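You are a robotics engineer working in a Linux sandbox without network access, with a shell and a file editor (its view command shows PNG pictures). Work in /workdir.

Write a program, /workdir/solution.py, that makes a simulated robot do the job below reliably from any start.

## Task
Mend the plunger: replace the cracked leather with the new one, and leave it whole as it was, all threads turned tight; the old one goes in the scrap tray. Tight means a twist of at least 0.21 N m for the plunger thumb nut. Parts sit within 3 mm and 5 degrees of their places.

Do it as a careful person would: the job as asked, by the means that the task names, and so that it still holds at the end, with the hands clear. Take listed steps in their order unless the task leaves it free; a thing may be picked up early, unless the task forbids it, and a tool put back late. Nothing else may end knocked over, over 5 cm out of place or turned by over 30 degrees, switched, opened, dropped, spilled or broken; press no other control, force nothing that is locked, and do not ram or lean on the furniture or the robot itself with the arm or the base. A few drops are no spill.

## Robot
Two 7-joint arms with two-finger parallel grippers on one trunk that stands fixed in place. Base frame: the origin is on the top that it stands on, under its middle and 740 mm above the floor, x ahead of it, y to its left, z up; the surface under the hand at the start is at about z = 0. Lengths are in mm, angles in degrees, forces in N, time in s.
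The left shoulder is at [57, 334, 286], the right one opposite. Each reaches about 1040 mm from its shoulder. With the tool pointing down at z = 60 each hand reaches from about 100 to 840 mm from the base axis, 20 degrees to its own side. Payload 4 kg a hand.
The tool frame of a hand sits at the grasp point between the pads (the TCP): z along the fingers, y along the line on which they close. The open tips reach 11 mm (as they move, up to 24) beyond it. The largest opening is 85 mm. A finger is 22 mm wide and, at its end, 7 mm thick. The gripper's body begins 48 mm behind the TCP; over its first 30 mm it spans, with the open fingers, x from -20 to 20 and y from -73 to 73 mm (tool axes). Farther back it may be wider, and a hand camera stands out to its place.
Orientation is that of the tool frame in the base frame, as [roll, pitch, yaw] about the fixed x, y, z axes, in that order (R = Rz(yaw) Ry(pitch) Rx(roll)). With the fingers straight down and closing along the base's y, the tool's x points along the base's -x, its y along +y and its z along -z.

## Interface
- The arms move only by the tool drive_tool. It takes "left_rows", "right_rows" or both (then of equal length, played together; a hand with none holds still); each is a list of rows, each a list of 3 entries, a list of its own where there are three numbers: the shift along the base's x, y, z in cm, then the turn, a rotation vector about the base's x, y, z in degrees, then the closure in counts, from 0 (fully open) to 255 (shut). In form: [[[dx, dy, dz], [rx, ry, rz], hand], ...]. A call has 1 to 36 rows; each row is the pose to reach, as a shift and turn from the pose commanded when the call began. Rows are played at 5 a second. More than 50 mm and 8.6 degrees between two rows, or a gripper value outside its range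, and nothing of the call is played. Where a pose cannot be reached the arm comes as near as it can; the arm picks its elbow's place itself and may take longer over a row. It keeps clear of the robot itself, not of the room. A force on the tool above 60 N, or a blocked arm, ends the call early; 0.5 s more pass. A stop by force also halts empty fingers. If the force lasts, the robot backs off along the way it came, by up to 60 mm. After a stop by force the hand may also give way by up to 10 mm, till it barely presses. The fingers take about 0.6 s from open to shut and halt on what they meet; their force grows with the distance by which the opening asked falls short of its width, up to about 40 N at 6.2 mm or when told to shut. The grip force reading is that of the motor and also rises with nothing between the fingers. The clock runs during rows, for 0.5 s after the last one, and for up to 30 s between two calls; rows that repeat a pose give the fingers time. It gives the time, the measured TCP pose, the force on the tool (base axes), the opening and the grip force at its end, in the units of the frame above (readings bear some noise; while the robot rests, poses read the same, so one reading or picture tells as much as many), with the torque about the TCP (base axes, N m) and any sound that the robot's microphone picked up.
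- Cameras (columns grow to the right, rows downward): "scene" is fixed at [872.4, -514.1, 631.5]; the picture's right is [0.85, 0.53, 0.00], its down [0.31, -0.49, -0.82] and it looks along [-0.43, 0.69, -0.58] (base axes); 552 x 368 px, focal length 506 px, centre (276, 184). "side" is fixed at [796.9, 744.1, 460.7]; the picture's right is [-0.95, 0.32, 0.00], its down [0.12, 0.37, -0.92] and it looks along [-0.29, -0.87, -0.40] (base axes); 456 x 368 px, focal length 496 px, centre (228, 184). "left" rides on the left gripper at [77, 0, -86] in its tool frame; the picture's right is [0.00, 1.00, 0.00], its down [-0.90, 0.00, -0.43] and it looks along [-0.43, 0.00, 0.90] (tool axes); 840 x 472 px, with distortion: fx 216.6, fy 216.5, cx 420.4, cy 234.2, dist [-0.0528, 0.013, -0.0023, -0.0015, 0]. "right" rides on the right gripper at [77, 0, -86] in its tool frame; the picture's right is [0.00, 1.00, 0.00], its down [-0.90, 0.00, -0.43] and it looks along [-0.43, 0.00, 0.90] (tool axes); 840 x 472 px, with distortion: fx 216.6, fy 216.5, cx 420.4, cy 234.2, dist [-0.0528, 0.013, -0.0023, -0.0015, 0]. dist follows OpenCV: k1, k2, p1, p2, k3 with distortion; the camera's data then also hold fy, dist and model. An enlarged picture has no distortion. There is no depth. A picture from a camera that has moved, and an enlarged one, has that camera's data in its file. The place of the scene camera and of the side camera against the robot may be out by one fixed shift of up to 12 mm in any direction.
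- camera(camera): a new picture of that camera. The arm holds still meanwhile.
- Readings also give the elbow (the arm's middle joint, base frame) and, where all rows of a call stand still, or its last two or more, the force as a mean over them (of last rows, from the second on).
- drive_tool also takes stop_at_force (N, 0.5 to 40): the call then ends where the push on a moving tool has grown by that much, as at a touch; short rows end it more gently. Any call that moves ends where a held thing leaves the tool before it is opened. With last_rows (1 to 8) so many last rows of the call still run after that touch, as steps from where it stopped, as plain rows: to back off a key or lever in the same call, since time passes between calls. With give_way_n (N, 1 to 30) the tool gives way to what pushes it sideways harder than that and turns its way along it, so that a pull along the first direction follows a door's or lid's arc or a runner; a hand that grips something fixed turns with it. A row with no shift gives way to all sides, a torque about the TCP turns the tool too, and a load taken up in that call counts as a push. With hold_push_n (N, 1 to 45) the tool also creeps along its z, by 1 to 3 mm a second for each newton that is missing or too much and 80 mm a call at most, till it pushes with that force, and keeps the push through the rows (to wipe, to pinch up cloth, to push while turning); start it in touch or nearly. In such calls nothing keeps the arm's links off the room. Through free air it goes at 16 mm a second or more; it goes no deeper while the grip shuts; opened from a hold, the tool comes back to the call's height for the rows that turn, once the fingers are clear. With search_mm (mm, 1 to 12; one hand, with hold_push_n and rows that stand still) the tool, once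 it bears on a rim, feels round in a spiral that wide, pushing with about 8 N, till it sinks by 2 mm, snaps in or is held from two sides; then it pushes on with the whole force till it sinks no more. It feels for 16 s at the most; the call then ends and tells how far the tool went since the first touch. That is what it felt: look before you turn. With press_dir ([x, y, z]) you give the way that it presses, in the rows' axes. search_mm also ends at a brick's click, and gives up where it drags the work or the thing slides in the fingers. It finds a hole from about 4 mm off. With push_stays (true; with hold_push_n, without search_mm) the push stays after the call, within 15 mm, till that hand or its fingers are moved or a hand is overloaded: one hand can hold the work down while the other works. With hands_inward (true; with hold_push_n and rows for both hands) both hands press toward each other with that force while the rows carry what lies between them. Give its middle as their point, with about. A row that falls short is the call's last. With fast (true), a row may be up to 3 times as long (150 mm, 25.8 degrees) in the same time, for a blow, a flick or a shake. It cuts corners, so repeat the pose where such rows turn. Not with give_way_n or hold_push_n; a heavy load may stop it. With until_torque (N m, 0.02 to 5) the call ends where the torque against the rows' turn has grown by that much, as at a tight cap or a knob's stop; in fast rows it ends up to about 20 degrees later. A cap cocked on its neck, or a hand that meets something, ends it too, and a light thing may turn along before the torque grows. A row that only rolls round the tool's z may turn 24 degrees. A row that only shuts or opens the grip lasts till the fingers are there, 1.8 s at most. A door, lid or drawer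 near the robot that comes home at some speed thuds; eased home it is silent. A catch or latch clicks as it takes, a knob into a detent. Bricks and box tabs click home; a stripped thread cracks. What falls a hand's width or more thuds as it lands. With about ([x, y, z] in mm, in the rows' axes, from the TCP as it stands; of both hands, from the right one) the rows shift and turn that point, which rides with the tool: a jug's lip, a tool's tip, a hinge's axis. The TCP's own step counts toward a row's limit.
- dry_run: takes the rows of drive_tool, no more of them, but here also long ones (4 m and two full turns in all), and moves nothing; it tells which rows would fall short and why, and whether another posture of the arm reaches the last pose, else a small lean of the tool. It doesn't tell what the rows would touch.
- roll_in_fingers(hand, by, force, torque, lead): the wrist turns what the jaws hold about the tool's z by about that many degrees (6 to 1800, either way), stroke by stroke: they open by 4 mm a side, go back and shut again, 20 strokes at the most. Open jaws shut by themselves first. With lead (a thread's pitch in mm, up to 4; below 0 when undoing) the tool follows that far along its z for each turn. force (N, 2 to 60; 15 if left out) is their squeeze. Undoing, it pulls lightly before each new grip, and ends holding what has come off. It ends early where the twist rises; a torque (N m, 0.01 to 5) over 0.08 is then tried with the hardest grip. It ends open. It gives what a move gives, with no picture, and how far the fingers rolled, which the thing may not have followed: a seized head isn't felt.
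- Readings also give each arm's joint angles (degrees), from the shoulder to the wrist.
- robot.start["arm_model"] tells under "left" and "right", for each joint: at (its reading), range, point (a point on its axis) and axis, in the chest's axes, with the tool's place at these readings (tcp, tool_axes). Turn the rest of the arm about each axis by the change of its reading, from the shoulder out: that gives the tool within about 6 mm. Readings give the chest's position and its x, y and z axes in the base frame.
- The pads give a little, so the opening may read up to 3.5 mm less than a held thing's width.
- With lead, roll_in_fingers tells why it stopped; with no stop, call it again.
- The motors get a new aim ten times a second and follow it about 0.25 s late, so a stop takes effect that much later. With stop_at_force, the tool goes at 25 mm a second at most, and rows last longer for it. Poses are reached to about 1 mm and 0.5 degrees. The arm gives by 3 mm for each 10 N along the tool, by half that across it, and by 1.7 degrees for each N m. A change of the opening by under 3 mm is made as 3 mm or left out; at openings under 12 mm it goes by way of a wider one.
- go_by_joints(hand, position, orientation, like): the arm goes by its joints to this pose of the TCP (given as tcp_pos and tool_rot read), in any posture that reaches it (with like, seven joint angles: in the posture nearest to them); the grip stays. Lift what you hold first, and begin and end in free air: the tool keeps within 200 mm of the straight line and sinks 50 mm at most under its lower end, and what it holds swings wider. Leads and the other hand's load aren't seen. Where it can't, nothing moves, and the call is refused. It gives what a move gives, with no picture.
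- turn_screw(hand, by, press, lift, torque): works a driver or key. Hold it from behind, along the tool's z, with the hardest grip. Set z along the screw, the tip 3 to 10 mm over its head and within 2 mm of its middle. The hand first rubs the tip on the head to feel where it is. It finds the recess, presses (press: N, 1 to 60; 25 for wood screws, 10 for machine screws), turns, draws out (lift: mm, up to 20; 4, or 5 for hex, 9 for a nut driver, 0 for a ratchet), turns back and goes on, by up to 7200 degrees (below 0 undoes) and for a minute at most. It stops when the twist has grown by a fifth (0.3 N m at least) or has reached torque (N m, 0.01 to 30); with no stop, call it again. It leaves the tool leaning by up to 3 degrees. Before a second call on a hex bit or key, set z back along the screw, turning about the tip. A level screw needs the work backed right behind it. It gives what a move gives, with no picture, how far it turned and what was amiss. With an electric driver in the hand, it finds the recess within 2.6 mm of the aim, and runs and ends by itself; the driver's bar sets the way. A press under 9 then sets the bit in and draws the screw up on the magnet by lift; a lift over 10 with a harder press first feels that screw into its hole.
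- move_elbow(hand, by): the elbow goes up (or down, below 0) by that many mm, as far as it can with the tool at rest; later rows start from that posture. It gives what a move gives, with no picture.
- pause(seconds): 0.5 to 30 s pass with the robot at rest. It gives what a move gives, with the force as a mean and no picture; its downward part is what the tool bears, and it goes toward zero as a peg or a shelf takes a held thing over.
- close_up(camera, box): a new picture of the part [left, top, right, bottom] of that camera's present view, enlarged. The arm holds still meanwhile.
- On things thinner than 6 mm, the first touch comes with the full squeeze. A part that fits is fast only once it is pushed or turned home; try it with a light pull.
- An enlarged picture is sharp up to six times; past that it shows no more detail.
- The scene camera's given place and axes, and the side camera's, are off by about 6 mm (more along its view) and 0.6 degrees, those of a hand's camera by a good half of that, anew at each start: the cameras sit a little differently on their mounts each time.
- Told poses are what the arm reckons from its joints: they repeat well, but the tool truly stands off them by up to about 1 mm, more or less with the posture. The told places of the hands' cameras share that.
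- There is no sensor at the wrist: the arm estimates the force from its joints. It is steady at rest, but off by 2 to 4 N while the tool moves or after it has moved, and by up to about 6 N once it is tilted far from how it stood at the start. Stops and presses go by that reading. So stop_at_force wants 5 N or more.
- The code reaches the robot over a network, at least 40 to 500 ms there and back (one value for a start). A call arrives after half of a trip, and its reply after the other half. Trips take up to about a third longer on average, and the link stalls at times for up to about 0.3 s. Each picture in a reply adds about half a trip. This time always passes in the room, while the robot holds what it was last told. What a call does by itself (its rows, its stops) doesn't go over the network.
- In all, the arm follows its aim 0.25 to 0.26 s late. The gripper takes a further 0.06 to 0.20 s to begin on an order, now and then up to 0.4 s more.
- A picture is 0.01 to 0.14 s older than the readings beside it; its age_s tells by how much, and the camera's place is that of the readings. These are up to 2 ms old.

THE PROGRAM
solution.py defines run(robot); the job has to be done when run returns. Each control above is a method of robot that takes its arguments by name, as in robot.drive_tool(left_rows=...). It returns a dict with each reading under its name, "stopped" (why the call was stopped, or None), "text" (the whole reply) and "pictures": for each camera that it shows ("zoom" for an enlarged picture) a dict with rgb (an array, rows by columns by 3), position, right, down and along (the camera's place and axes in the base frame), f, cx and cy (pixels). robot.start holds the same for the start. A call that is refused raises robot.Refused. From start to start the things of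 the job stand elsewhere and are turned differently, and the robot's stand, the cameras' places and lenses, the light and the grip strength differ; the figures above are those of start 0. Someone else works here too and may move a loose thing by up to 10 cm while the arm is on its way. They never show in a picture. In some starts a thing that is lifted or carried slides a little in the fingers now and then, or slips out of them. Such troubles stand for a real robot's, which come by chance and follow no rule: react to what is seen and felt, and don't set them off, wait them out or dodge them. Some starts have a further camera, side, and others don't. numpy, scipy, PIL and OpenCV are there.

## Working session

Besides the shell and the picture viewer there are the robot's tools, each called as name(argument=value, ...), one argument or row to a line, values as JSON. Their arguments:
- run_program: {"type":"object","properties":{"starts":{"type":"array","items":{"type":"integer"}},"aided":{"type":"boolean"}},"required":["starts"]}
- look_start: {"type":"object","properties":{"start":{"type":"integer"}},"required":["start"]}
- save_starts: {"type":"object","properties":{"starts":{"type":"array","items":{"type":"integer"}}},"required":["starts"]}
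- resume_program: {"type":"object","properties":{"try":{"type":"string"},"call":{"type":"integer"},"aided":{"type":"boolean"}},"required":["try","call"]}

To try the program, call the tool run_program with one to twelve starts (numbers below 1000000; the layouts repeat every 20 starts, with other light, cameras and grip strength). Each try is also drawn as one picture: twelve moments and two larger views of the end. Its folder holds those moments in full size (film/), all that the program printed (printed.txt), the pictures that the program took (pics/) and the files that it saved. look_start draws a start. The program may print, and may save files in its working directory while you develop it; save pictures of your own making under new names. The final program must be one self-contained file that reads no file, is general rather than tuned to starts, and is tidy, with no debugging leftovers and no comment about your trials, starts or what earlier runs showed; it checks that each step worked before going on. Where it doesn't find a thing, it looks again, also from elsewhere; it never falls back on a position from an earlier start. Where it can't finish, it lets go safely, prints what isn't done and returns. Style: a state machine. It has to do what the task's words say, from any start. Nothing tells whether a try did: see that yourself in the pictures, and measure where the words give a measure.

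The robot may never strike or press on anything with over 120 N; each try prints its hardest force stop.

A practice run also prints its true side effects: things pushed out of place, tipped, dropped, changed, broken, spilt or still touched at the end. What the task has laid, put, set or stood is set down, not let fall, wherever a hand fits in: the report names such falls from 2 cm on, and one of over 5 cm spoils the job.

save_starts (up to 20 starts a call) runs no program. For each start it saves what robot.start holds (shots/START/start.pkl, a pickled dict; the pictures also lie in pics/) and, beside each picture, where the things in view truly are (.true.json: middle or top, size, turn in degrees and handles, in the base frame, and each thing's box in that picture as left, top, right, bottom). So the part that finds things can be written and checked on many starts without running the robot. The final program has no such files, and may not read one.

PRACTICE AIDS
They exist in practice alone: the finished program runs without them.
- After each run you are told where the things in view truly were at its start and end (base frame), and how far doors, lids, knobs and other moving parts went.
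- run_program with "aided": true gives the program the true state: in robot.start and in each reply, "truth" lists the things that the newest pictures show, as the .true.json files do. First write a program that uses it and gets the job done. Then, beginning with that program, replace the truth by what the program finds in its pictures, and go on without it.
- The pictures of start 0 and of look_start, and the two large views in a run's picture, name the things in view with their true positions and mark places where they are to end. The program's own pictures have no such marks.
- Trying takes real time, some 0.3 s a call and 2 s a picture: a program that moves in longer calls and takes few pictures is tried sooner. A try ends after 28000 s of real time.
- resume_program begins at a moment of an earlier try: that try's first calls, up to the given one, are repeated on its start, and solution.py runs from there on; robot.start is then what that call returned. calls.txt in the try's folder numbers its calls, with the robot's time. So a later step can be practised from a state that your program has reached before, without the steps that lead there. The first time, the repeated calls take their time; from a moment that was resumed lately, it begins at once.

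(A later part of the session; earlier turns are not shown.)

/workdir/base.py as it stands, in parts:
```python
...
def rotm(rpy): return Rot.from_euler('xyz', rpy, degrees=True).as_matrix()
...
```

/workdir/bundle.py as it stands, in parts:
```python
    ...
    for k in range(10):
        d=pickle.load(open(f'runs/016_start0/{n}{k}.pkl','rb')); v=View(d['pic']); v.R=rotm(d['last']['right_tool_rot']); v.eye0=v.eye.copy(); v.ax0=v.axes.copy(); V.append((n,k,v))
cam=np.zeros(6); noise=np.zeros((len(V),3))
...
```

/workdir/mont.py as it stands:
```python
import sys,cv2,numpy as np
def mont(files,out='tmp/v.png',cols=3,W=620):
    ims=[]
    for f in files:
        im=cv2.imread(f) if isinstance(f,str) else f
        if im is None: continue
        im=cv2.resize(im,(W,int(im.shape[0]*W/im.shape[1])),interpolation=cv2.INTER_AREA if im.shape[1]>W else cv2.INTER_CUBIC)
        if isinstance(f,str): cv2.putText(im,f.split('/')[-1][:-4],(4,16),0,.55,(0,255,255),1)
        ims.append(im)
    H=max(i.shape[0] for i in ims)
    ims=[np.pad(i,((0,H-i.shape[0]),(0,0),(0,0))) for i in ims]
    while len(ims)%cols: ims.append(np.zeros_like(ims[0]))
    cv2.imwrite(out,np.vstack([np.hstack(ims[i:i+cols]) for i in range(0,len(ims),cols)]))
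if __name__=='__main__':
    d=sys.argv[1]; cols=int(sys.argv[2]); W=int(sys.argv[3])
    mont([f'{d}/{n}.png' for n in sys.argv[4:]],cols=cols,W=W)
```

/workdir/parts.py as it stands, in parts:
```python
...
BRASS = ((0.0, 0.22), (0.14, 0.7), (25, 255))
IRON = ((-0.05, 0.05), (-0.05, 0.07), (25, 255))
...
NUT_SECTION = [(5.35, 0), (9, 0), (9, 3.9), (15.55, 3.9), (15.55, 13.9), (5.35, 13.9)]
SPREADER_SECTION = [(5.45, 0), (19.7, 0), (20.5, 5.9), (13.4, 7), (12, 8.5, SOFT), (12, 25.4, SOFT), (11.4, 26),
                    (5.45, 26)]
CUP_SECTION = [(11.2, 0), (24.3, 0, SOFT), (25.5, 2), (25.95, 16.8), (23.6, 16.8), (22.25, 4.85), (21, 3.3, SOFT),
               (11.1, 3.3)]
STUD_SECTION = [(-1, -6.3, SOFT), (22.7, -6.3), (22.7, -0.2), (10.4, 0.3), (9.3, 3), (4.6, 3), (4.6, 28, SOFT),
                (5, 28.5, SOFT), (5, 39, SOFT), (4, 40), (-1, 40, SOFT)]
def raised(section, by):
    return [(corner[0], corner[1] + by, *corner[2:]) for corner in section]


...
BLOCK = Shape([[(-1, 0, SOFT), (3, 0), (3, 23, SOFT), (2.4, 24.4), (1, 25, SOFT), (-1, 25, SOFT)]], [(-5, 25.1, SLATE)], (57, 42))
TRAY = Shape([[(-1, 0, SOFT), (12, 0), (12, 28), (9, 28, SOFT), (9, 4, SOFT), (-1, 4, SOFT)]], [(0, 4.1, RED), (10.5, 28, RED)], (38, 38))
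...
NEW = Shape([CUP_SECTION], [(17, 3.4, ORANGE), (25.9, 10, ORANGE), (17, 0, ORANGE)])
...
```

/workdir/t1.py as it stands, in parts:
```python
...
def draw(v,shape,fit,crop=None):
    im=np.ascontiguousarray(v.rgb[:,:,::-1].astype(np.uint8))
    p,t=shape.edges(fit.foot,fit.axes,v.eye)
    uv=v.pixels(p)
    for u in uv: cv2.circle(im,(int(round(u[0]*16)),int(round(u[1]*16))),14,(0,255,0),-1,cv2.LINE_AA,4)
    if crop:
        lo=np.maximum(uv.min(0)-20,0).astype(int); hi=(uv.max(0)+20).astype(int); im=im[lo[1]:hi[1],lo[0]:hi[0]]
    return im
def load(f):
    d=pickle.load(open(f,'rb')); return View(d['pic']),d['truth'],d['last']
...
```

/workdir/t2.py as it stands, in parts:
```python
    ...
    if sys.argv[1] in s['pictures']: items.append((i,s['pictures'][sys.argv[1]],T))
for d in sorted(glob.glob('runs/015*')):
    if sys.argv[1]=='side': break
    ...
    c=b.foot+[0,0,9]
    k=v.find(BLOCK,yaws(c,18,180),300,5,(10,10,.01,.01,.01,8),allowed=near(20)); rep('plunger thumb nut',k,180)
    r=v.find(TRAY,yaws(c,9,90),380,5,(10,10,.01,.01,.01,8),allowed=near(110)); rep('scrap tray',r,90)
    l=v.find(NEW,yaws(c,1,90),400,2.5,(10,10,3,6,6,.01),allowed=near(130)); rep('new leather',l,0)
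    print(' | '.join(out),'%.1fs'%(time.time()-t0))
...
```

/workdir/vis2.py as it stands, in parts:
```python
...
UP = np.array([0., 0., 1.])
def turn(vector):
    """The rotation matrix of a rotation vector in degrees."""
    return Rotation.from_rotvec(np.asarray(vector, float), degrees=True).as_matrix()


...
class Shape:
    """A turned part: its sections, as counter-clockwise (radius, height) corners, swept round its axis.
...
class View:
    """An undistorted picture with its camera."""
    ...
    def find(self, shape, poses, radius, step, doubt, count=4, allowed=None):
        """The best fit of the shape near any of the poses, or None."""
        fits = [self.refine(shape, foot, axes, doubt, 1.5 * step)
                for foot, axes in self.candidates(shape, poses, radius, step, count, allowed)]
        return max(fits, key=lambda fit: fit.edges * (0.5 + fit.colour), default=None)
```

View /workdir/tmp/v.png

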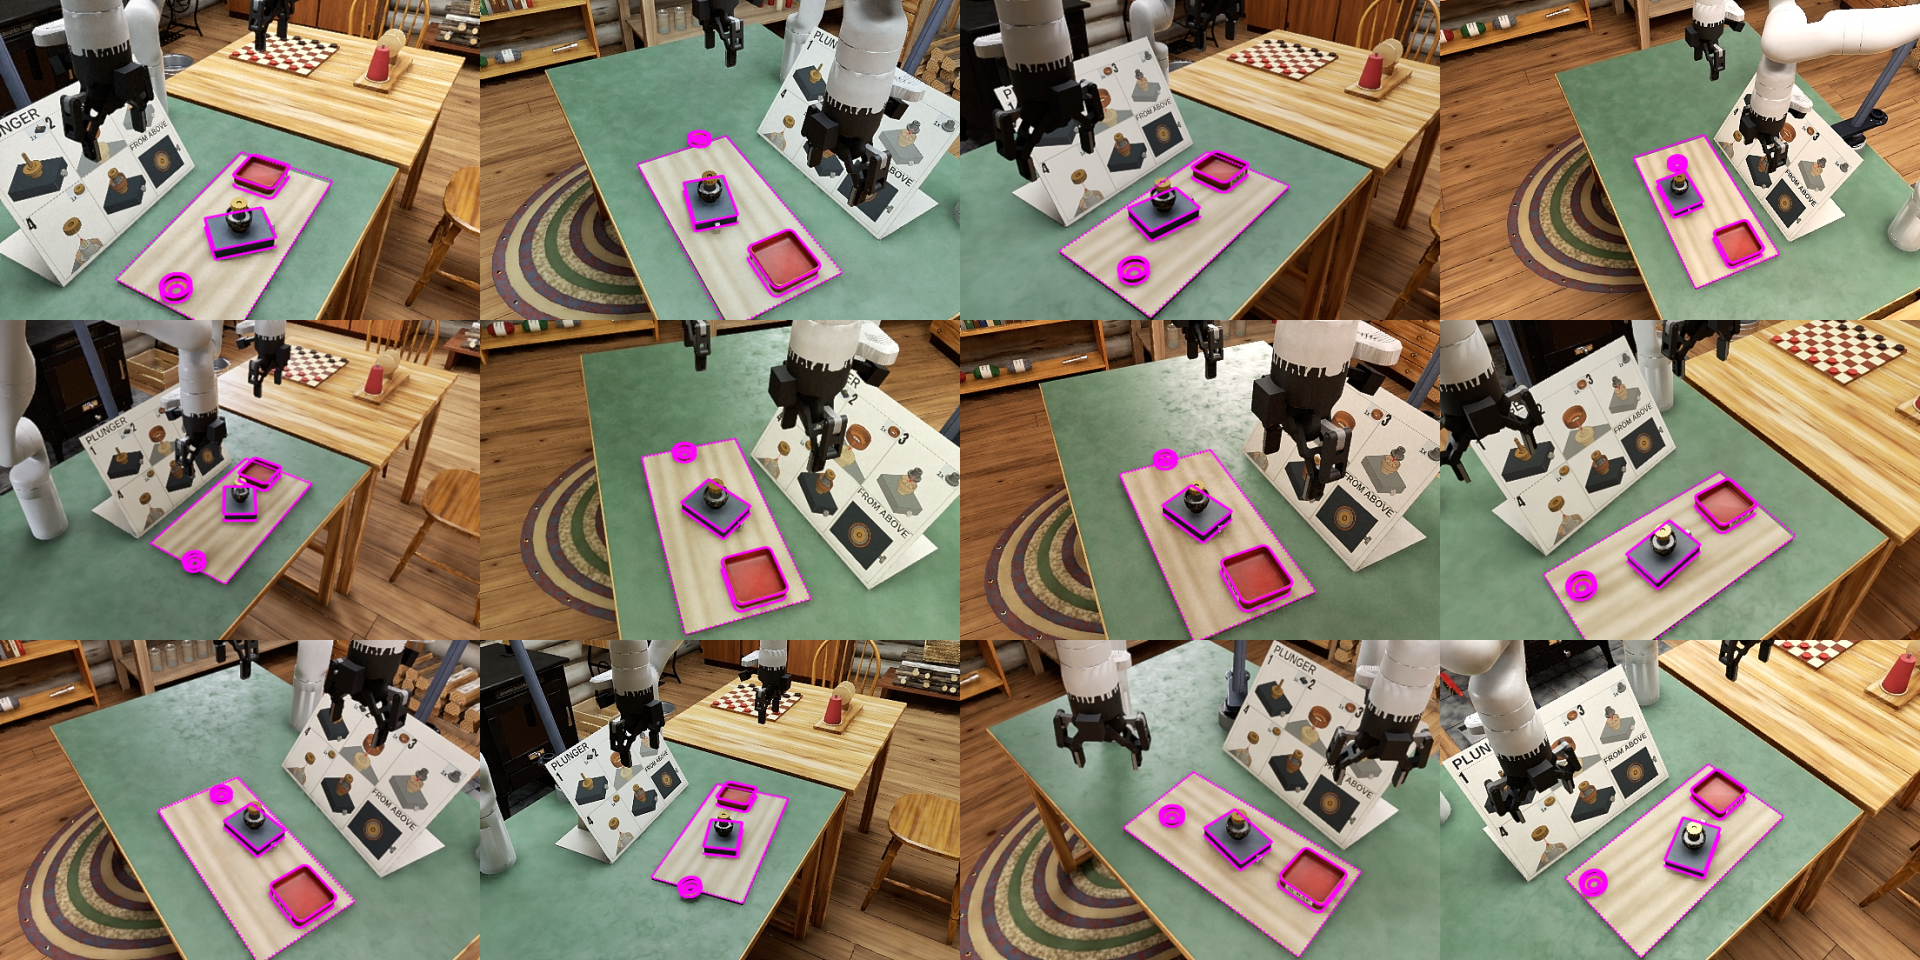

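```bash
cd /workdir && (python3 t2.py sv1; python3 t2.py side) | cut -c1-140; cat > t3.py <<'E'
from parts import *
import pickle,glob,time
from mont import mont
from t1 import draw
from base import rotm
I=np.eye(3)
def yaws(foot,n,span): return [(np.array(foot,float),turn(UP*a)) for a in np.arange(n)*span/n]
ims=[]
sh=np.array([-1.5,-2.57,0.68])
for f,shape,c in [('runs/011_start0/a2',TRAY,(485,225,9)),('runs/015_start33/ctx_nut',TRAY,(455,82,9)),('runs/015_start33/ctx_nut',BLOCK,(585,93,9)),('runs/016_start0/body9',TRAY,(485,225,9))]:
    d=pickle.load(open(f+'.pkl','rb')); v=View(d['pic'],rotm(d['last']['right_tool_rot'])@sh*('start0' in f))
    fit=v.find(shape,yaws(c,18,180),20,2.5,(10,10,.01,.01,.01,8)); print(fit.foot.round(1),fit.edges,fit.colour); ims.append(draw(v,shape,fit,1))
mont(ims,cols=2,W=700)
WHOLE=Shape([raised(CUP_SECTION,0),raised(SPREADER_SECTION,3),raised(NUT_SECTION,29),STUD_SECTION],[(10.5,43,BRASS),(17,9.6,IRON)])
for d in sorted(glob.glob('runs/015*')):
    A=[];b=[];sc=[]
    for k in range(3):
        if d[-2:] in('32','36') : break
        s=pickle.load(open(d+f'/nut{k}.pkl','rb')); v=View(s['pic']); c=s['truth']['plunger thumb nut']['centre']
        f=v.find(WHOLE,[(np.array([c[0],c[1],58.]),I)],14,1.2,(9,9,5,.01,.01,.01)); R=rotm(s['last']['right_tool_rot'])
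        A.append(np.hstack([R,-np.eye(3)[:,:2]])); b.append(np.array([0,0,58])-f.foot); sc.append(round(f.edges,2))
    shift=np.zeros(3)
    if A:
        A=np.vstack(A);b=np.concatenate(b); x=np.linalg.lstsq(A,b,rcond=None)[0]; shift=x[:3]
        print(d[-2:],'shift',x[:3].round(1),'err',(x[3:]-c[:2]).round(1),'res',np.abs(A@x-b).reshape(3,3).max(0).round(2),sc,end=' ')
    s=pickle.load(open(d+'/new.pkl','rb')); v=View(s['pic'],rotm(s['last']['right_tool_rot'])@shift); T=s['truth']['new leather']; c=T['centre']
    t=time.time()
    poses=[(np.array([c[0],c[1],z],float),I) for z in(0,9)]+[(np.array([c[0],c[1],6.]),turn(17*np.array([np.cos(a),np.sin(a),0]))) for a in np.arange(8)*np.pi/4]
    f=v.find(NEW,poses,25,1.5,(9,9,4,10,10,.01))
    if f: print('| new',(f.foot+8.5*f.axes[:,2]-c).round(1),'tilt %.1f'%np.degrees(np.arccos(f.axes[2,2])),T['tilt'],'e%.2f c%.2f %.1fs'%(f.edges,f.colour,time.time()-t))
E
python3 t3.py
```

```text
21 |    0   -1   0 e0.61 c0.67 |    3    2   1 e0.85 c1.00 |    1    3   0 e0.75 c1.00 |    1    1   0 e0.90 c0.91 1.9s
24 |    2    1   1 e0.61 c0.33 |    2    2   0 e0.88 c1.00 |    1    1   1 e0.56 c0.72 |    2    0   0 e0.90 c0.96 1.7s
26 |   -3    2  -0 e0.83 c0.78 |   -1    2  -0 e0.93 c0.97 |   -4    3  -2 e0.69 c1.00 |   -3    5   0 e0.75 c0.91 1.7s
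29 |    3   -7  -1 e0.44 c0.72 |    2   -3  -1 e0.71 c0.97 |    0   -8  -1 e0.59 c0.85 |   -3    3   0 e0.62 c0.95 1.8s
30 |   -2    7  -1 e0.58 c0.67 |   -2    4   0 e0.85 c1.00 |   -2    2  -0 e0.65 c0.83 |   -3    5   0 e0.78 c0.99 1.7s
32 |   -2   -6  -0 e0.66 c0.82 |   -1   -3   0 e0.79 c1.00 |   -1   -4  -0 e0.79 c1.00 |   -2   -3   0 e0.85 c0.94 1.7s
33 |   -0    0   0 e0.84 c0.67 |    1    1  -1 e0.89 c1.00 |   -1   -0  -0 e0.66 c1.00 |   -2   -1   0 e0.87 c0.93 2.3s
34 |   -1    0   1 e0.72 c0.89 |    3   -1   1 e0.86 c1.00 |  796 -141   0 e0.30 c0.30 |   -1   -1   0 e0.83 c0.92 3.3s
36 |    0    3   0 e0.50 c0.50 |   -0    3   1 e0.79 c1.00 |  806 -111   0 e0.25 c0.06 |   -2    4   0 e0.77 c0.92 2.7s
37 |   -4   -1  -0 e0.79 c0.83 |   -2   -3   0 e0.84 c1.00 |   -5   -1   0 e0.72 c1.00 |   -4   -3   0 e0.81 c0.96 2.2s
38 |   -0    4   0 e0.51 c0.72 |   -0    3  -0 e0.79 c0.89 |   -2   -1  -0 e0.69 c0.99 |   -1    6   0 e0.85 c0.89 2.3s
39 |   -7    1  -0 e0.68 c0.50 |   -5    1  -0 e0.85 c1.00 |   -7    2  -0 e0.78 c1.00 |   -6    1   0 e0.84 c1.00 1.7s
0 |    4    3   0 e0.55 c0.94 |    6    5   0 e0.75 c1.00 |   11    7   1 e0.70 c0.92 |    5   15   0 e0.67 c0.86 2.3s
1 |   -0  -21   0 e0.61 c0.82 |    0  -12   1 e0.79 c1.00 |    8  -25  -1 e0.67 c0.82 |    6  -15   0 e0.71 c0.67 2.7s
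2 |   10   18   1 e0.79 c0.78 |    9   19   1 e0.78 c1.00 |   16   28  -2 e0.69 c0.99 |   14   25   0 e0.72 c0.71 2.4s
3 |   12   14   1 e0.73 c0.78 |    9   15  -1 e0.80 c0.77 |   23   17  -0 e0.75 c0.99 |   15   22   0 e0.59 c0.61 2.4s
4 |    4    9   1 e0.76 c0.83 |    2    4  -0 e0.77 c0.85 |    4    9   0 e0.76 c1.00 |    5    9   0 e0.82 c0.83 1.9s
5 |   27  -14  -0 e0.73 c0.56 |   14  -10  -0 e0.79 c0.63 |   30  -25  -2 e0.68 c0.97 |   16   -6   0 e0.78 c0.90 1.9s
6 |   -2   -6   0 e0.88 c0.73 |   -3    0   1 e0.82 c0.97 |   -3    5  -1 e0.72 c0.86 |    2   -5   0 e0.73 c0.94 1.8s
7 |    8  -12  -0 e0.88 c0.72 |    5  -10  -0 e0.79 c0.75 |   13  -24  -8 e0.61 c0.93 |    7  -10   0 e0.80 c0.93 2.1s
8 |    2   -3  -0 e0.68 c0.74 |    0   -2   0 e0.82 c0.91 |    6  -11   3 e0.77 c1.00 |    3   -3   0 e0.80 c0.82 2.3s
9 |   -1    3  -1 e0.86 c0.87 |   -3   -1  -1 e0.83 c0.75 |    7    2   2 e0.70 c0.83 |  256   14   0 e0.66 c1.00 2.8s
10 |   -7  -12  -0 e0.68 c0.88 |   -7  -12   0 e0.81 c0.95 |  -11  -27  -2 e0.68 c1.00 |   -6  -12   0 e0.73 c0.99 2.5s
11 |   -2  -18   0 e0.79 c0.79 |   -4  -17  -0 e0.84 c0.75 |    4  -37   4 e0.60 c0.57 |   -1  -15   0 e0.84 c0.86 3.2s
12 |   67 -201   9 e0.40 c0.60 |    4    4   1 e0.78 c0.86 |    7   13  -3 e0.61 c0.88 |    6    6   0 e0.85 c0.78 3.4s
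13 |    7    3   0 e0.81 c0.80 |    6    8  -1 e0.87 c1.00 |    8    2  -1 e0.71 c0.97 |    7    4   0 e0.77 c0.87 3.9s
14 |   -6  -14   0 e0.59 c0.67 |   -7  -11   1 e0.77 c0.92 |  788 -161   0 e0.68 c1.00 |   -6  -17   0 e0.76 c0.81 3.0s
15 |   20   -1  -1 e0.68 c0.60 |   12   -4  -1 e0.75 c0.98 |   27  -23   1 e0.71 c0.89 |   16   -3   0 e0.75 c0.89 2.7s
16 |   34   -2   0 e0.77 c0.83 |   21    0   0 e0.75 c0.75 |  860 -126   0 e0.67 c0.94 |   28   -4   0 e0.79 c0.87 3.6s
17 |   18  -14  -0 e0.84 c0.96 |    7   -8   0 e0.79 c0.90 |   17  -18   3 e0.63 c0.85 |   11   -8   0 e0.79 c0.80 2.9s
18 |   15  -15   0 e0.70 c0.49 |   11  -16  -1 e0.81 c0.77 |   27  -16   1 e0.65 c0.68 |   25  -18   0 e0.70 c0.76 4.0s
19 |   -5    6  -1 e0.83 c0.80 |   -7   -1  -1 e0.80 c0.73 |    2    1  -2 e0.74 c0.83 |   -5    4   0 e0.74 c0.92 2.6s
[485.6 225.4   9. ] 0.4649323189186019 0.88754416
[451.8  81.4   9. ] 0.2993352402800443 0.44444445
[584.8  91.6   9. ] 0.783149186912424 1.0
[485.3 224.7   9. ] 0.46275776381823286 0.63332313
21 shift [-1.4 -0.5  5.6] err [-0.1 -0.5] res [0.06 0.06 0.11] [np.float64(0.75), np.float64(0.74), np.float64(0.73)] | new [ 0.2 -0.6 -0.7] tilt 12.1 13 e0.96 c1.00 0.3s
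24 shift [2.  1.  1.7] err [0.2 0.9] res [0.08 0.08 0.2 ] [np.float64(0.75), np.float64(0.76), np.float64(0.75)] | new [ 0.2  0.6 -0.3] tilt 0.3 0 e0.95 c0.99 0.3s
26 shift [-4.2 -0.1  3. ] err [0.6 1.1] res [0.11 0.12 0.29] [np.float64(0.72), np.float64(0.72), np.float64(0.72)] | new [1.1 0.8 0.3] tilt 17.1 17 e0.94 c1.00 0.3s
29 shift [  2.7   2.4 -10. ] err [-1.6  1. ] res [0.14 0.13 0.19] [np.float64(0.75), np.float64(0.76), np.float64(0.75)] | new [-1.9  0.7  0.6] tilt 20.6 21 e0.94 c1.00 0.3s
30 shift [-2.  -1.7 -1.3] err [-0.3  0.1] res [0.07 0.08 0.17] [np.float64(0.7), np.float64(0.71), np.float64(0.68)] | new [-0.9  0.7 -0.2] tilt 0.3 0 e0.91 c1.00 0.3s
| new [-3.3  1.1 -0.8] tilt 0.4 0 e0.92 c1.00 0.3s
33 shift [-0.8  2.6  0.6] err [0.6 0.7] res [0.08 0.09 0.04] [np.float64(0.74), np.float64(0.74), np.float64(0.7)] | new [ 1.1 -0.2 -0.4] tilt 0.3 0 e0.95 c1.00 0.3s
34 shift [-0.4 -1.   2.8] err [-0.4 -0.5] res [0.11 0.11 0.23] [np.float64(0.75), np.float64(0.76), np.float64(0.76)] | new [-1.2  1.2 -0.4] tilt 0.4 0 e0.27 c0.39 0.3s
| new [ 1.8  0.1 -3.9] tilt 0.2 0 e0.96 c0.99 0.3s
37 shift [-3.6  1.   4.4] err [ 0.1 -0.5] res [0.14 0.14 0.08] [np.float64(0.71), np.float64(0.74), np.float64(0.72)] | new [ 0.3 -0.7 -0.2] tilt 0.2 0 e0.92 c1.00 0.3s
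38 shift [-0.9 -1.5 -3.5] err [0.  1.6] res [0.05 0.04 0.14] [np.float64(0.75), np.float64(0.73), np.float64(0.73)] | new [-0.5  1.2 -0.3] tilt 13.5 13 e0.95 c1.00 0.3s
39 shift [-4.9 -2.   0.9] err [ 0.  -0.1] res [0.19 0.18 0.19] [np.float64(0.72), np.float64(0.72), np.float64(0.71)] | new [ 0.1 -0.2 -0.1] tilt 0.5 0 e0.95 c1.00 0.3s
```

View /workdir/tmp/v.png

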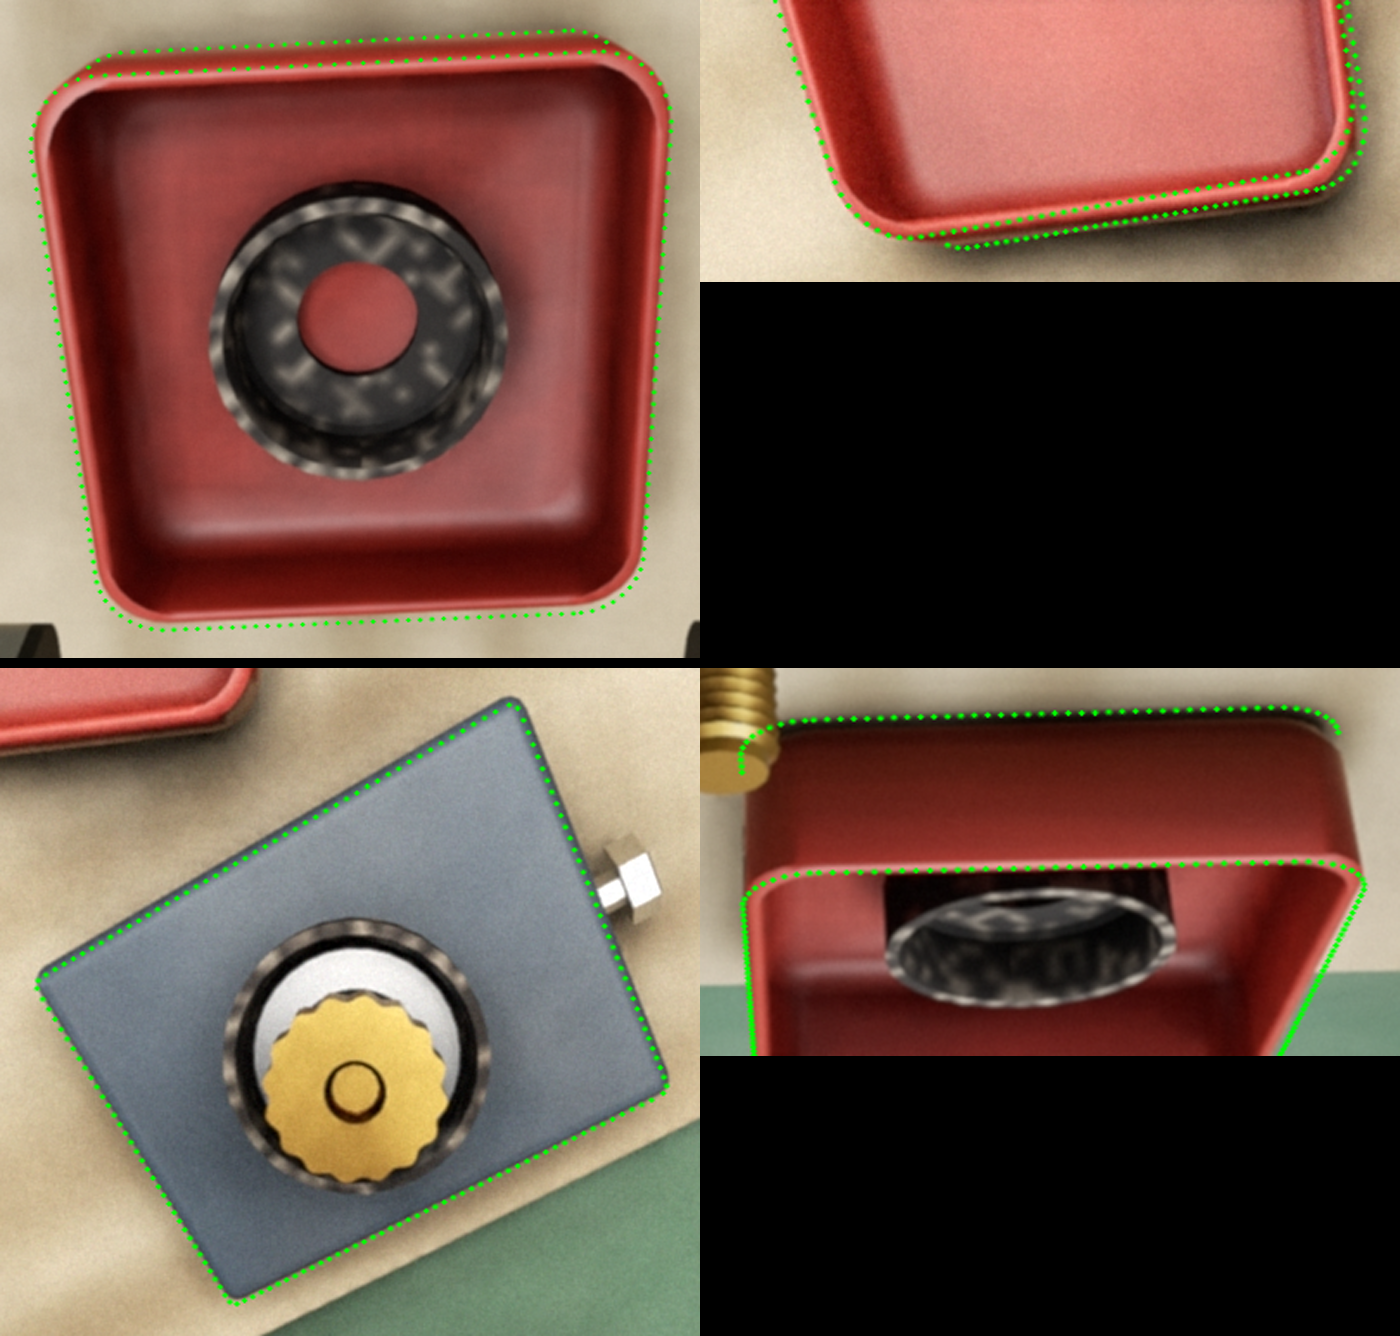

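```bash
cd /workdir && cat e7.py | cut -c1-260; cat runs/010_start0/printed.txt | cut -c1-200 | head -30; echo; cat runs/013_start0/printed.txt | cut -c1-230 | grep -v "^right\|^left" | head -40;  cat e11.py 2>/dev/null | head -5; tail -25 runs/014_start0/solution.py | cut -c1-220; cat runs/014_start0/printed.txt | cut -c1-200 | head -30
```

```text
def run(robot):
    x=X(robot); A='right'; B='left'; sd=SD; P=np.array([543.3,31.5,0])
    RA=ori(-80,20); RB=ori(460,50)
    tA=P+[0,0,78]-RA@np.array([5,0,23.7]); tB=P+[0,0,66]-RB[:,2]*14
    x.move(A,[543,0,170],ori(0),g=140)
    settle(x,A,tA+[0,0,50],RA); x.brief(A)
    settle(x,A,tA,RA); x.brief(A)
    x.zoom('side',around(sd,[543,32,90],48,40),'s0')
    x.grip(A,255); x.brief(A,'grip')
    pre=tB-RB[:,2]*70
    x.move(B,[500,300,300],ori(300)); x.move(B,[500,300,300],ori(440)); x.brief(B)
    x.move(B,pre+[0,30,60],RB); x.brief(B)
    settle(x,B,pre,RB,g=30); x.brief(B)
    x.zoom(B,around(handcam(x,B),[543,32,70],105,60),'b0')
    settle(x,B,tB,RB); x.brief(B)
    x.zoom(B,around(handcam(x,B),[543,32,70],105,60),'b1')
    x.g[B]=125
    x.upd(robot.drive_tool(left_rows=[[[0,0,0],[0,0,0],g] for g in (50,70,85,95,105,115,125,125)],give_way_n=4)); x.brief(B,'closed'); x.brief(A)
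    x.zoom(B,around(handcam(x,B),[543,32,70],105,60),'b2')
    x.zoom('scene',[180,130,380,300],'sc')
    for k in range(12):
        x.upd(robot.drive_tool(right_rows=[[[0,0,0.15],[0,0,0],255]]*3))
        l=x.last; print(k,l['right_tcp_pos'],l['right_contact_force'],l['left_tcp_pos'],l['left_contact_force'],l['left_opening'],l['stopped'],[s for s in l['text'].split('\n') if 'sound' in s or 'hear' in s])
    x.zoom(B,around(handcam(x,B),[543,32,70],105,60),'b3'); tr(x,'iron spreader','cracked leather','plunger body')
    x.zoom(A,around(handcam(x,A),[543,32,85],105,60),'a3')
 t 336.6 p [543.4, 28.1, 152.0] r [-179.7, 19.8, -79.9] F [0.7, -0.8, 1.9] T [-0.02, 0.11, 0.0] o 38.0 g 0.0 j [33.3, 42.9, 11.9, 76.3, -31.8, 59.9, -89.0] stop None
 t 340.6 p [544.0, 27.2, 102.2] r [-179.9, 19.9, -79.9] F [2.6, 1.5, 1.5] T [-0.11, 0.56, 0.13] o 38.0 g 0.1 j [32.4, 46.7, 10.4, 79.0, -33.7, 54.1, -85.6] stop None
grip t 342.5 p [543.9, 27.1, 102.0] r [-179.9, 19.9, -79.9] F [2.6, 2.1, 1.6] T [-0.24, 0.58, 0.15] o 23.7 g 40.2 j [32.4, 46.7, 10.4, 79.0, -33.7, 54.1, -85.6] stop None
 t 350.8 p [499.7, 300.0, 300.4] r [-180.0, 0.1, 80.0] F [-0.5, 0.8, -0.6] T [-0.02, -0.05, -0.35] o 85.3 g 0.2 j [0.9, 18.9, -3.9, 84.8, 1.1, 76.4, -84.9] stop None
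 t 353.1 p [531.9, 124.7, 179.3] r [180.0, 49.7, 99.8] F [1.6, 0.2, -0.1] T [0.19, 0.2, -0.4] o 85.3 g 0.1 j [-19.7, 37.9, -23.5, 107.0, -55.1, 44.2, -54.9] stop None
 t 357.0 p [532.6, 94.5, 121.0] r [-179.9, 49.7, 100.2] F [2.0, -0.7, 1.3] T [0.39, 0.07, -0.11] o 75.1 g 0.1 j [-18.2, 46.2, -27.5, 108.9, -60.9, 34.0, -46.7] stop None
 t 360.1 p [541.3, 42.2, 74.7] r [180.0, 50.2, 100.0] F [2.6, 0.0, -0.8] T [0.06, 0.38, -0.17] o 75.1 g 0.1 j [-14.0, 54.9, -31.8, 106.6, -68.0, 25.0, -39.5] stop None
closed t 362.8 p [541.4, 41.9, 75.3] r [179.9, 49.6, 99.9] F [2.1, 0.0, -0.2] T [0.28, 0.21, -0.13] o 51.2 g 38.3 j [-13.3, 54.2, -31.3, 106.6, -67.6, 25.0, -40.4] stop None
 t 362.8 p [544.1, 27.2, 102.2] r [-179.9, 19.9, -79.9] F [2.5, 0.5, 2.0] T [-0.11, 0.47, 0.15] o 23.7 g 39.3 j [32.4, 46.6, 10.4, 79.1, -33.7, 54.0, -85.5] stop None
0 [543.7, 27.5, 103.8] [1.1, 1.3, -1.3] [541.4, 41.9, 75.4] [1.9, -0.1, -0.4] 51.2 None []
1 [543.6, 27.5, 105.2] [0.0, -0.3, -1.1] [541.4, 41.9, 75.3] [2.0, -0.2, -0.5] 51.2 None []
2 [543.6, 27.8, 107.1] [-0.4, 1.1, -0.3] [541.4, 41.9, 75.3] [2.0, -0.2, -0.5] 51.2 None []
3 [543.6, 27.7, 108.3] [1.1, 2.2, -0.4] [541.4, 41.9, 75.3] [2.1, -0.1, -0.5] 51.2 None []
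4 [543.6, 27.8, 110.0] [0.9, 2.4, -1.5] [541.4, 41.9, 75.3] [1.9, -0.1, -0.4] 51.2 None []
5 [543.3, 27.8, 110.9] [0.7, 2.8, -1.6] [541.4, 41.9, 75.3] [2.0, -0.2, -0.4] 51.2 None []
6 [543.2, 27.9, 112.8] [0.2, 1.3, 0.7] [541.4, 41.9, 75.3] [1.9, -0.1, -0.4] 51.2 None []
7 [543.3, 27.8, 114.6] [-0.7, 1.5, -0.6] [541.4, 41.9, 75.3] [2.0, -0.2, -0.5] 51.2 None []
8 [544.1, 28.3, 115.6] [0.4, 0.6, -1.4] [541.4, 41.9, 75.3] [2.0, -0.1, -0.4] 51.2 None []
9 [543.8, 28.1, 117.0] [-0.2, -0.7, -2.7] [541.4, 41.9, 75.3] [2.0, -0.1, -0.4] 51.2 None []
10 [544.1, 28.3, 118.8] [0.2, -1.1, -2.7] [541.4, 41.9, 75.4] [2.0, -0.1, -0.3] 51.2 None []
11 [543.9, 28.1, 120.5] [1.3, -0.2, -2.8] [541.4, 41.9, 75.4] [2.0, -0.2, -0.4] 51.2 None []
    iron spreader ([543.0, 32.0, 93.0], 47.0, 0, [80.0, 106.0])
    cracked leather ([544.0, 31.0, 67.0], 48.0, 0, [58.0, 75.0])
    plunger body ([548.0, 36.0, 53.0], 47.0, 0, [9.0, 98.0])

spr t 458.1 [544.2, -64.3, 49.5] F [-0.1, 0.1, 2.3] o 23.9 g 39.2  []
    iron spreader ([544.0, 32.0, 121.0], 47.0, 1, [107.0, 134.0])
    iron spreader ([544.0, 32.0, 121.0], 47.0, 1, [107.0, 134.0])
on stud t 466.1 [544.3, 31.3, 125.5] F [-1.0, 0.4, 2.1] o 23.9 g 39.8  []
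seat t 470.2 [544.0, 31.8, 102.0] F [-2.3, -0.9, 1.2] o 23.9 g 40.1  as was asked; the commanded pose now lies on the row's line, as far along as the tool got []
    iron spreader ([544.0, 32.0, 74.0], 47.0, 0, [61.0, 87.0])
    plunger body ([548.0, 36.0, 53.0], 47.0, 0, [9.0, 98.0])
press t 472.5 [544.1, 32.1, 101.5] F [-7.8, -5.4, 18.6] o 23.9 g 39.8  []
    iron spreader ([544.0, 32.0, 74.0], 47.0, 0, [61.0, 87.0])
    plunger body ([548.0, 36.0, 53.0], 47.0, 0, [9.0, 98.0])
    new leather ([544.0, 32.0, 66.0], -42.0, 0, [58.0, 75.0])
    iron spreader ([544.0, 32.0, 75.0], 47.0, 0, [62.0, 88.0])
    plunger body ([548.0, 36.0, 53.0], 47.0, 0, [9.0, 98.0])
    new leather ([544.0, 32.0, 67.0], -42.0, 0, [58.0, 75.0])
nut t 485.7 [589.7, -78.8, 35.5] F [0.5, 0.6, 2.8] o 31.2 g 40.6  []
    plunger thumb nut ([544.0, 32.0, 116.0], -94.0, 0, [109.0, 123.0])
nut on t 496.1 [543.6, 31.2, 122.9] F [-0.8, -0.6, 2.6] o 31.2 g 40.5  as was asked; the commanded pose now lies on the row's line, as far along as the tool got []
    plunger thumb nut ([543.0, 32.0, 103.0], -95.0, 0, [96.0, 110.0])
    plunger body ([548.0, 37.0, 53.0], 47.0, 0, [9.0, 98.0])
roll t 561.2 [543.5, 32.0, 118.8] F [-0.6, 1.3, 0.8] o 47.3 g 0.1  ['fingers rolled: 950.0', 'strokes: 6']
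None [-0.02, 0.01, 0.03] [179.5, 0.6, -139.7]
    plunger thumb nut ([543.0, 32.0, 100.0], 35.0, 0, [93.0, 107.0])
    plunger body ([548.0, 37.0, 53.0], 47.0, 0, [9.0, 98.0])
roll t 621.3 [543.2, 32.1, 115.9] F [0.0, -2.0, -0.2] o 46.8 g 0.0  ['fingers rolled: 720.0', 'strokes: 5']
None [0.47, -0.11, 0.16] [-179.6, 0.8, -139.3]
    plunger thumb nut ([543.0, 32.0, 97.0], 31.0, 0, [90.0, 104.0])
    plunger body ([548.0, 37.0, 53.0], 47.0, 0, [9.0, 98.0])
roll t 676.0 [543.1, 31.8, 113.8] F [0.7, -0.4, 1.0] o 46.8 g 0.0 the twist at the wrist rose to the torque asked for ['fingers rolled: 486.0', 'strokes: 5']
the twist at the wrist rose to the torque asked for [0.29, 0.11, -0.02] [-179.1, -0.2, -62.9]
    plunger thumb nut ([543.0, 32.0, 94.0], -138.0, 0, [87.0, 101.0])
    plunger body ([548.0, 37.0, 53.0], 47.0, 0, [9.0, 98.0])
    plunger thumb nut ([543.0, 32.0, 94.0], -138.0, 0, [87.0, 101.0])
    iron spreader ([544.0, 33.0, 74.0], 47.0, 0, [61.0, 87.0])
    new leather ([544.0, 32.0, 66.0], -42.0, 0, [58.0, 75.0])
    p=np.array(p,float)
    x.move(h,p,R,g=g,hold=2)
    for i in range(2):
        if np.linalg.norm(x.pose(h)[0]-p)<tol: break
        x.move(h,p,R,hold=2)
SD={'position': np.array([796.9, 744.1, 460.7]), 'right': np.array([-0.949 ,  0.3152,  0.    ]), 'down': np.array([ 0.1245,  0.3748, -0.9187]), 'along': np.array([-0.2896, -0.8719, -0.395 ]), 'f': 495.5, 'cx': 228.0, 'cy
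def ori(az,lean=0.): return Rz(az-180)@DOWN@Ry(-lean)
def path_rows(p0,R0,poses,g):
    return [[list(map(float,(np.array(p)-p0)/10)),list(map(float,Rot.from_matrix(R@R0.T).as_rotvec(degrees=True))),g] for p,R in poses]
PL=[(543,32),(553,38),(447,-23),(563,-42),(433,44),(511,-19),(507,-5),(508,39),(469,-44),(536,32),(443,5),(557,67),(559,-105),(585,93),(616,-169),(509,1),(688,-159),(579,-50),(604,109),(466,-44)]
def B_(x,h,tag):
    l=x.last; print(tag,'t',l['time_s'],l[h+'_tcp_pos'],'F',l[h+'_contact_force'],'o',l[h+'_opening'],'g',l[h+'_grip_force'],(l['stopped'] or '')[-90:],[s for s in l['text'].split('\n') if not s.startswith(('left','right
def run(robot):
    x=X(robot); A='right'; x.g={A:255,'left':0}
    def st(tag):
        l=x.last; n=x.truth['plunger thumb nut']; b=x.truth['plunger body']
        return '%s yaw %.1f Tz %.2f o %.1f nut %s body %s %s'%(tag,l['right_tool_rot'][2],l['right_ft_torque'][2],l['right_opening'],n['yaw'],b['yaw'],[s for s in l['text'].split('\n') if not s.startswith(('left','right'
    def turn(a,n,**k):
        x.upd(robot.drive_tool(right_rows=[[[0,0,0],[0,0,a*min(1,(i+1)/n)],255] for i in range(n+2)],**k))
    x.upd(robot.drive_tool(right_rows=[[[0,0,0],[0,0,15*(i+1)],130] for i in range(6)]))
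    for rep in range(7):
        x.grip(A,255); s0=st('grip')
        turn(-8,4); s1=st('turned')
        x.grip(A,135); s2=st('open')
        print(s0,'|',s1,'|',s2)
grip yaw 27.1 Tz -0.05 o 30.4 nut -138.0 body 47.0 [] | turned yaw 19.4 Tz 0.34 o 30.4 nut -144.0 body 47.0 [] | open yaw 18.8 Tz 0.04 o 39.5 nut -144.0 body 47.0 []
grip yaw 18.9 Tz 0.05 o 30.7 nut -144.0 body 47.0 [] | turned yaw 11.6 Tz 0.17 o 30.7 nut -151.0 body 47.0 [] | open yaw 11.0 Tz -0.21 o 39.5 nut -151.0 body 47.0 []
grip yaw 11.0 Tz -0.18 o 30.7 nut -151.0 body 47.0 [] | turned yaw 3.6 Tz 0.30 o 31.2 nut -153.0 body 47.0 [] | open yaw 3.1 Tz -0.08 o 40.3 nut -153.0 body 47.0 []
grip yaw 3.1 Tz 0.13 o 31.2 nut -153.0 body 47.0 [] | turned yaw -4.7 Tz 0.24 o 31.7 nut -154.0 body 47.0 [] | open yaw -5.2 Tz 0.09 o 40.3 nut -154.0 body 47.0 []
grip yaw -5.2 Tz 0.09 o 31.7 nut -154.0 body 47.0 [] | turned yaw -12.9 Tz 0.09 o 31.2 nut -154.0 body 47.0 [] | open yaw -12.9 Tz -0.12 o 40.0 nut -154.0 body 47.0 []
grip yaw -12.9 Tz -0.17 o 31.2 nut -154.0 body 47.0 [] | turned yaw -20.5 Tz 0.17 o 30.4 nut -154.0 body 47.0 [] | open yaw -21.0 Tz -0.08 o 39.5 nut -154.0 body 47.0 []
grip yaw -21.0 Tz -0.14 o 30.7 nut -154.0 body 47.0 [] | turned yaw -28.2 Tz 0.39 o 31.2 nut -155.0 body 47.0 [] | open yaw -28.8 Tz 0.00 o 40.3 nut -155.0 body 47.0 []
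```

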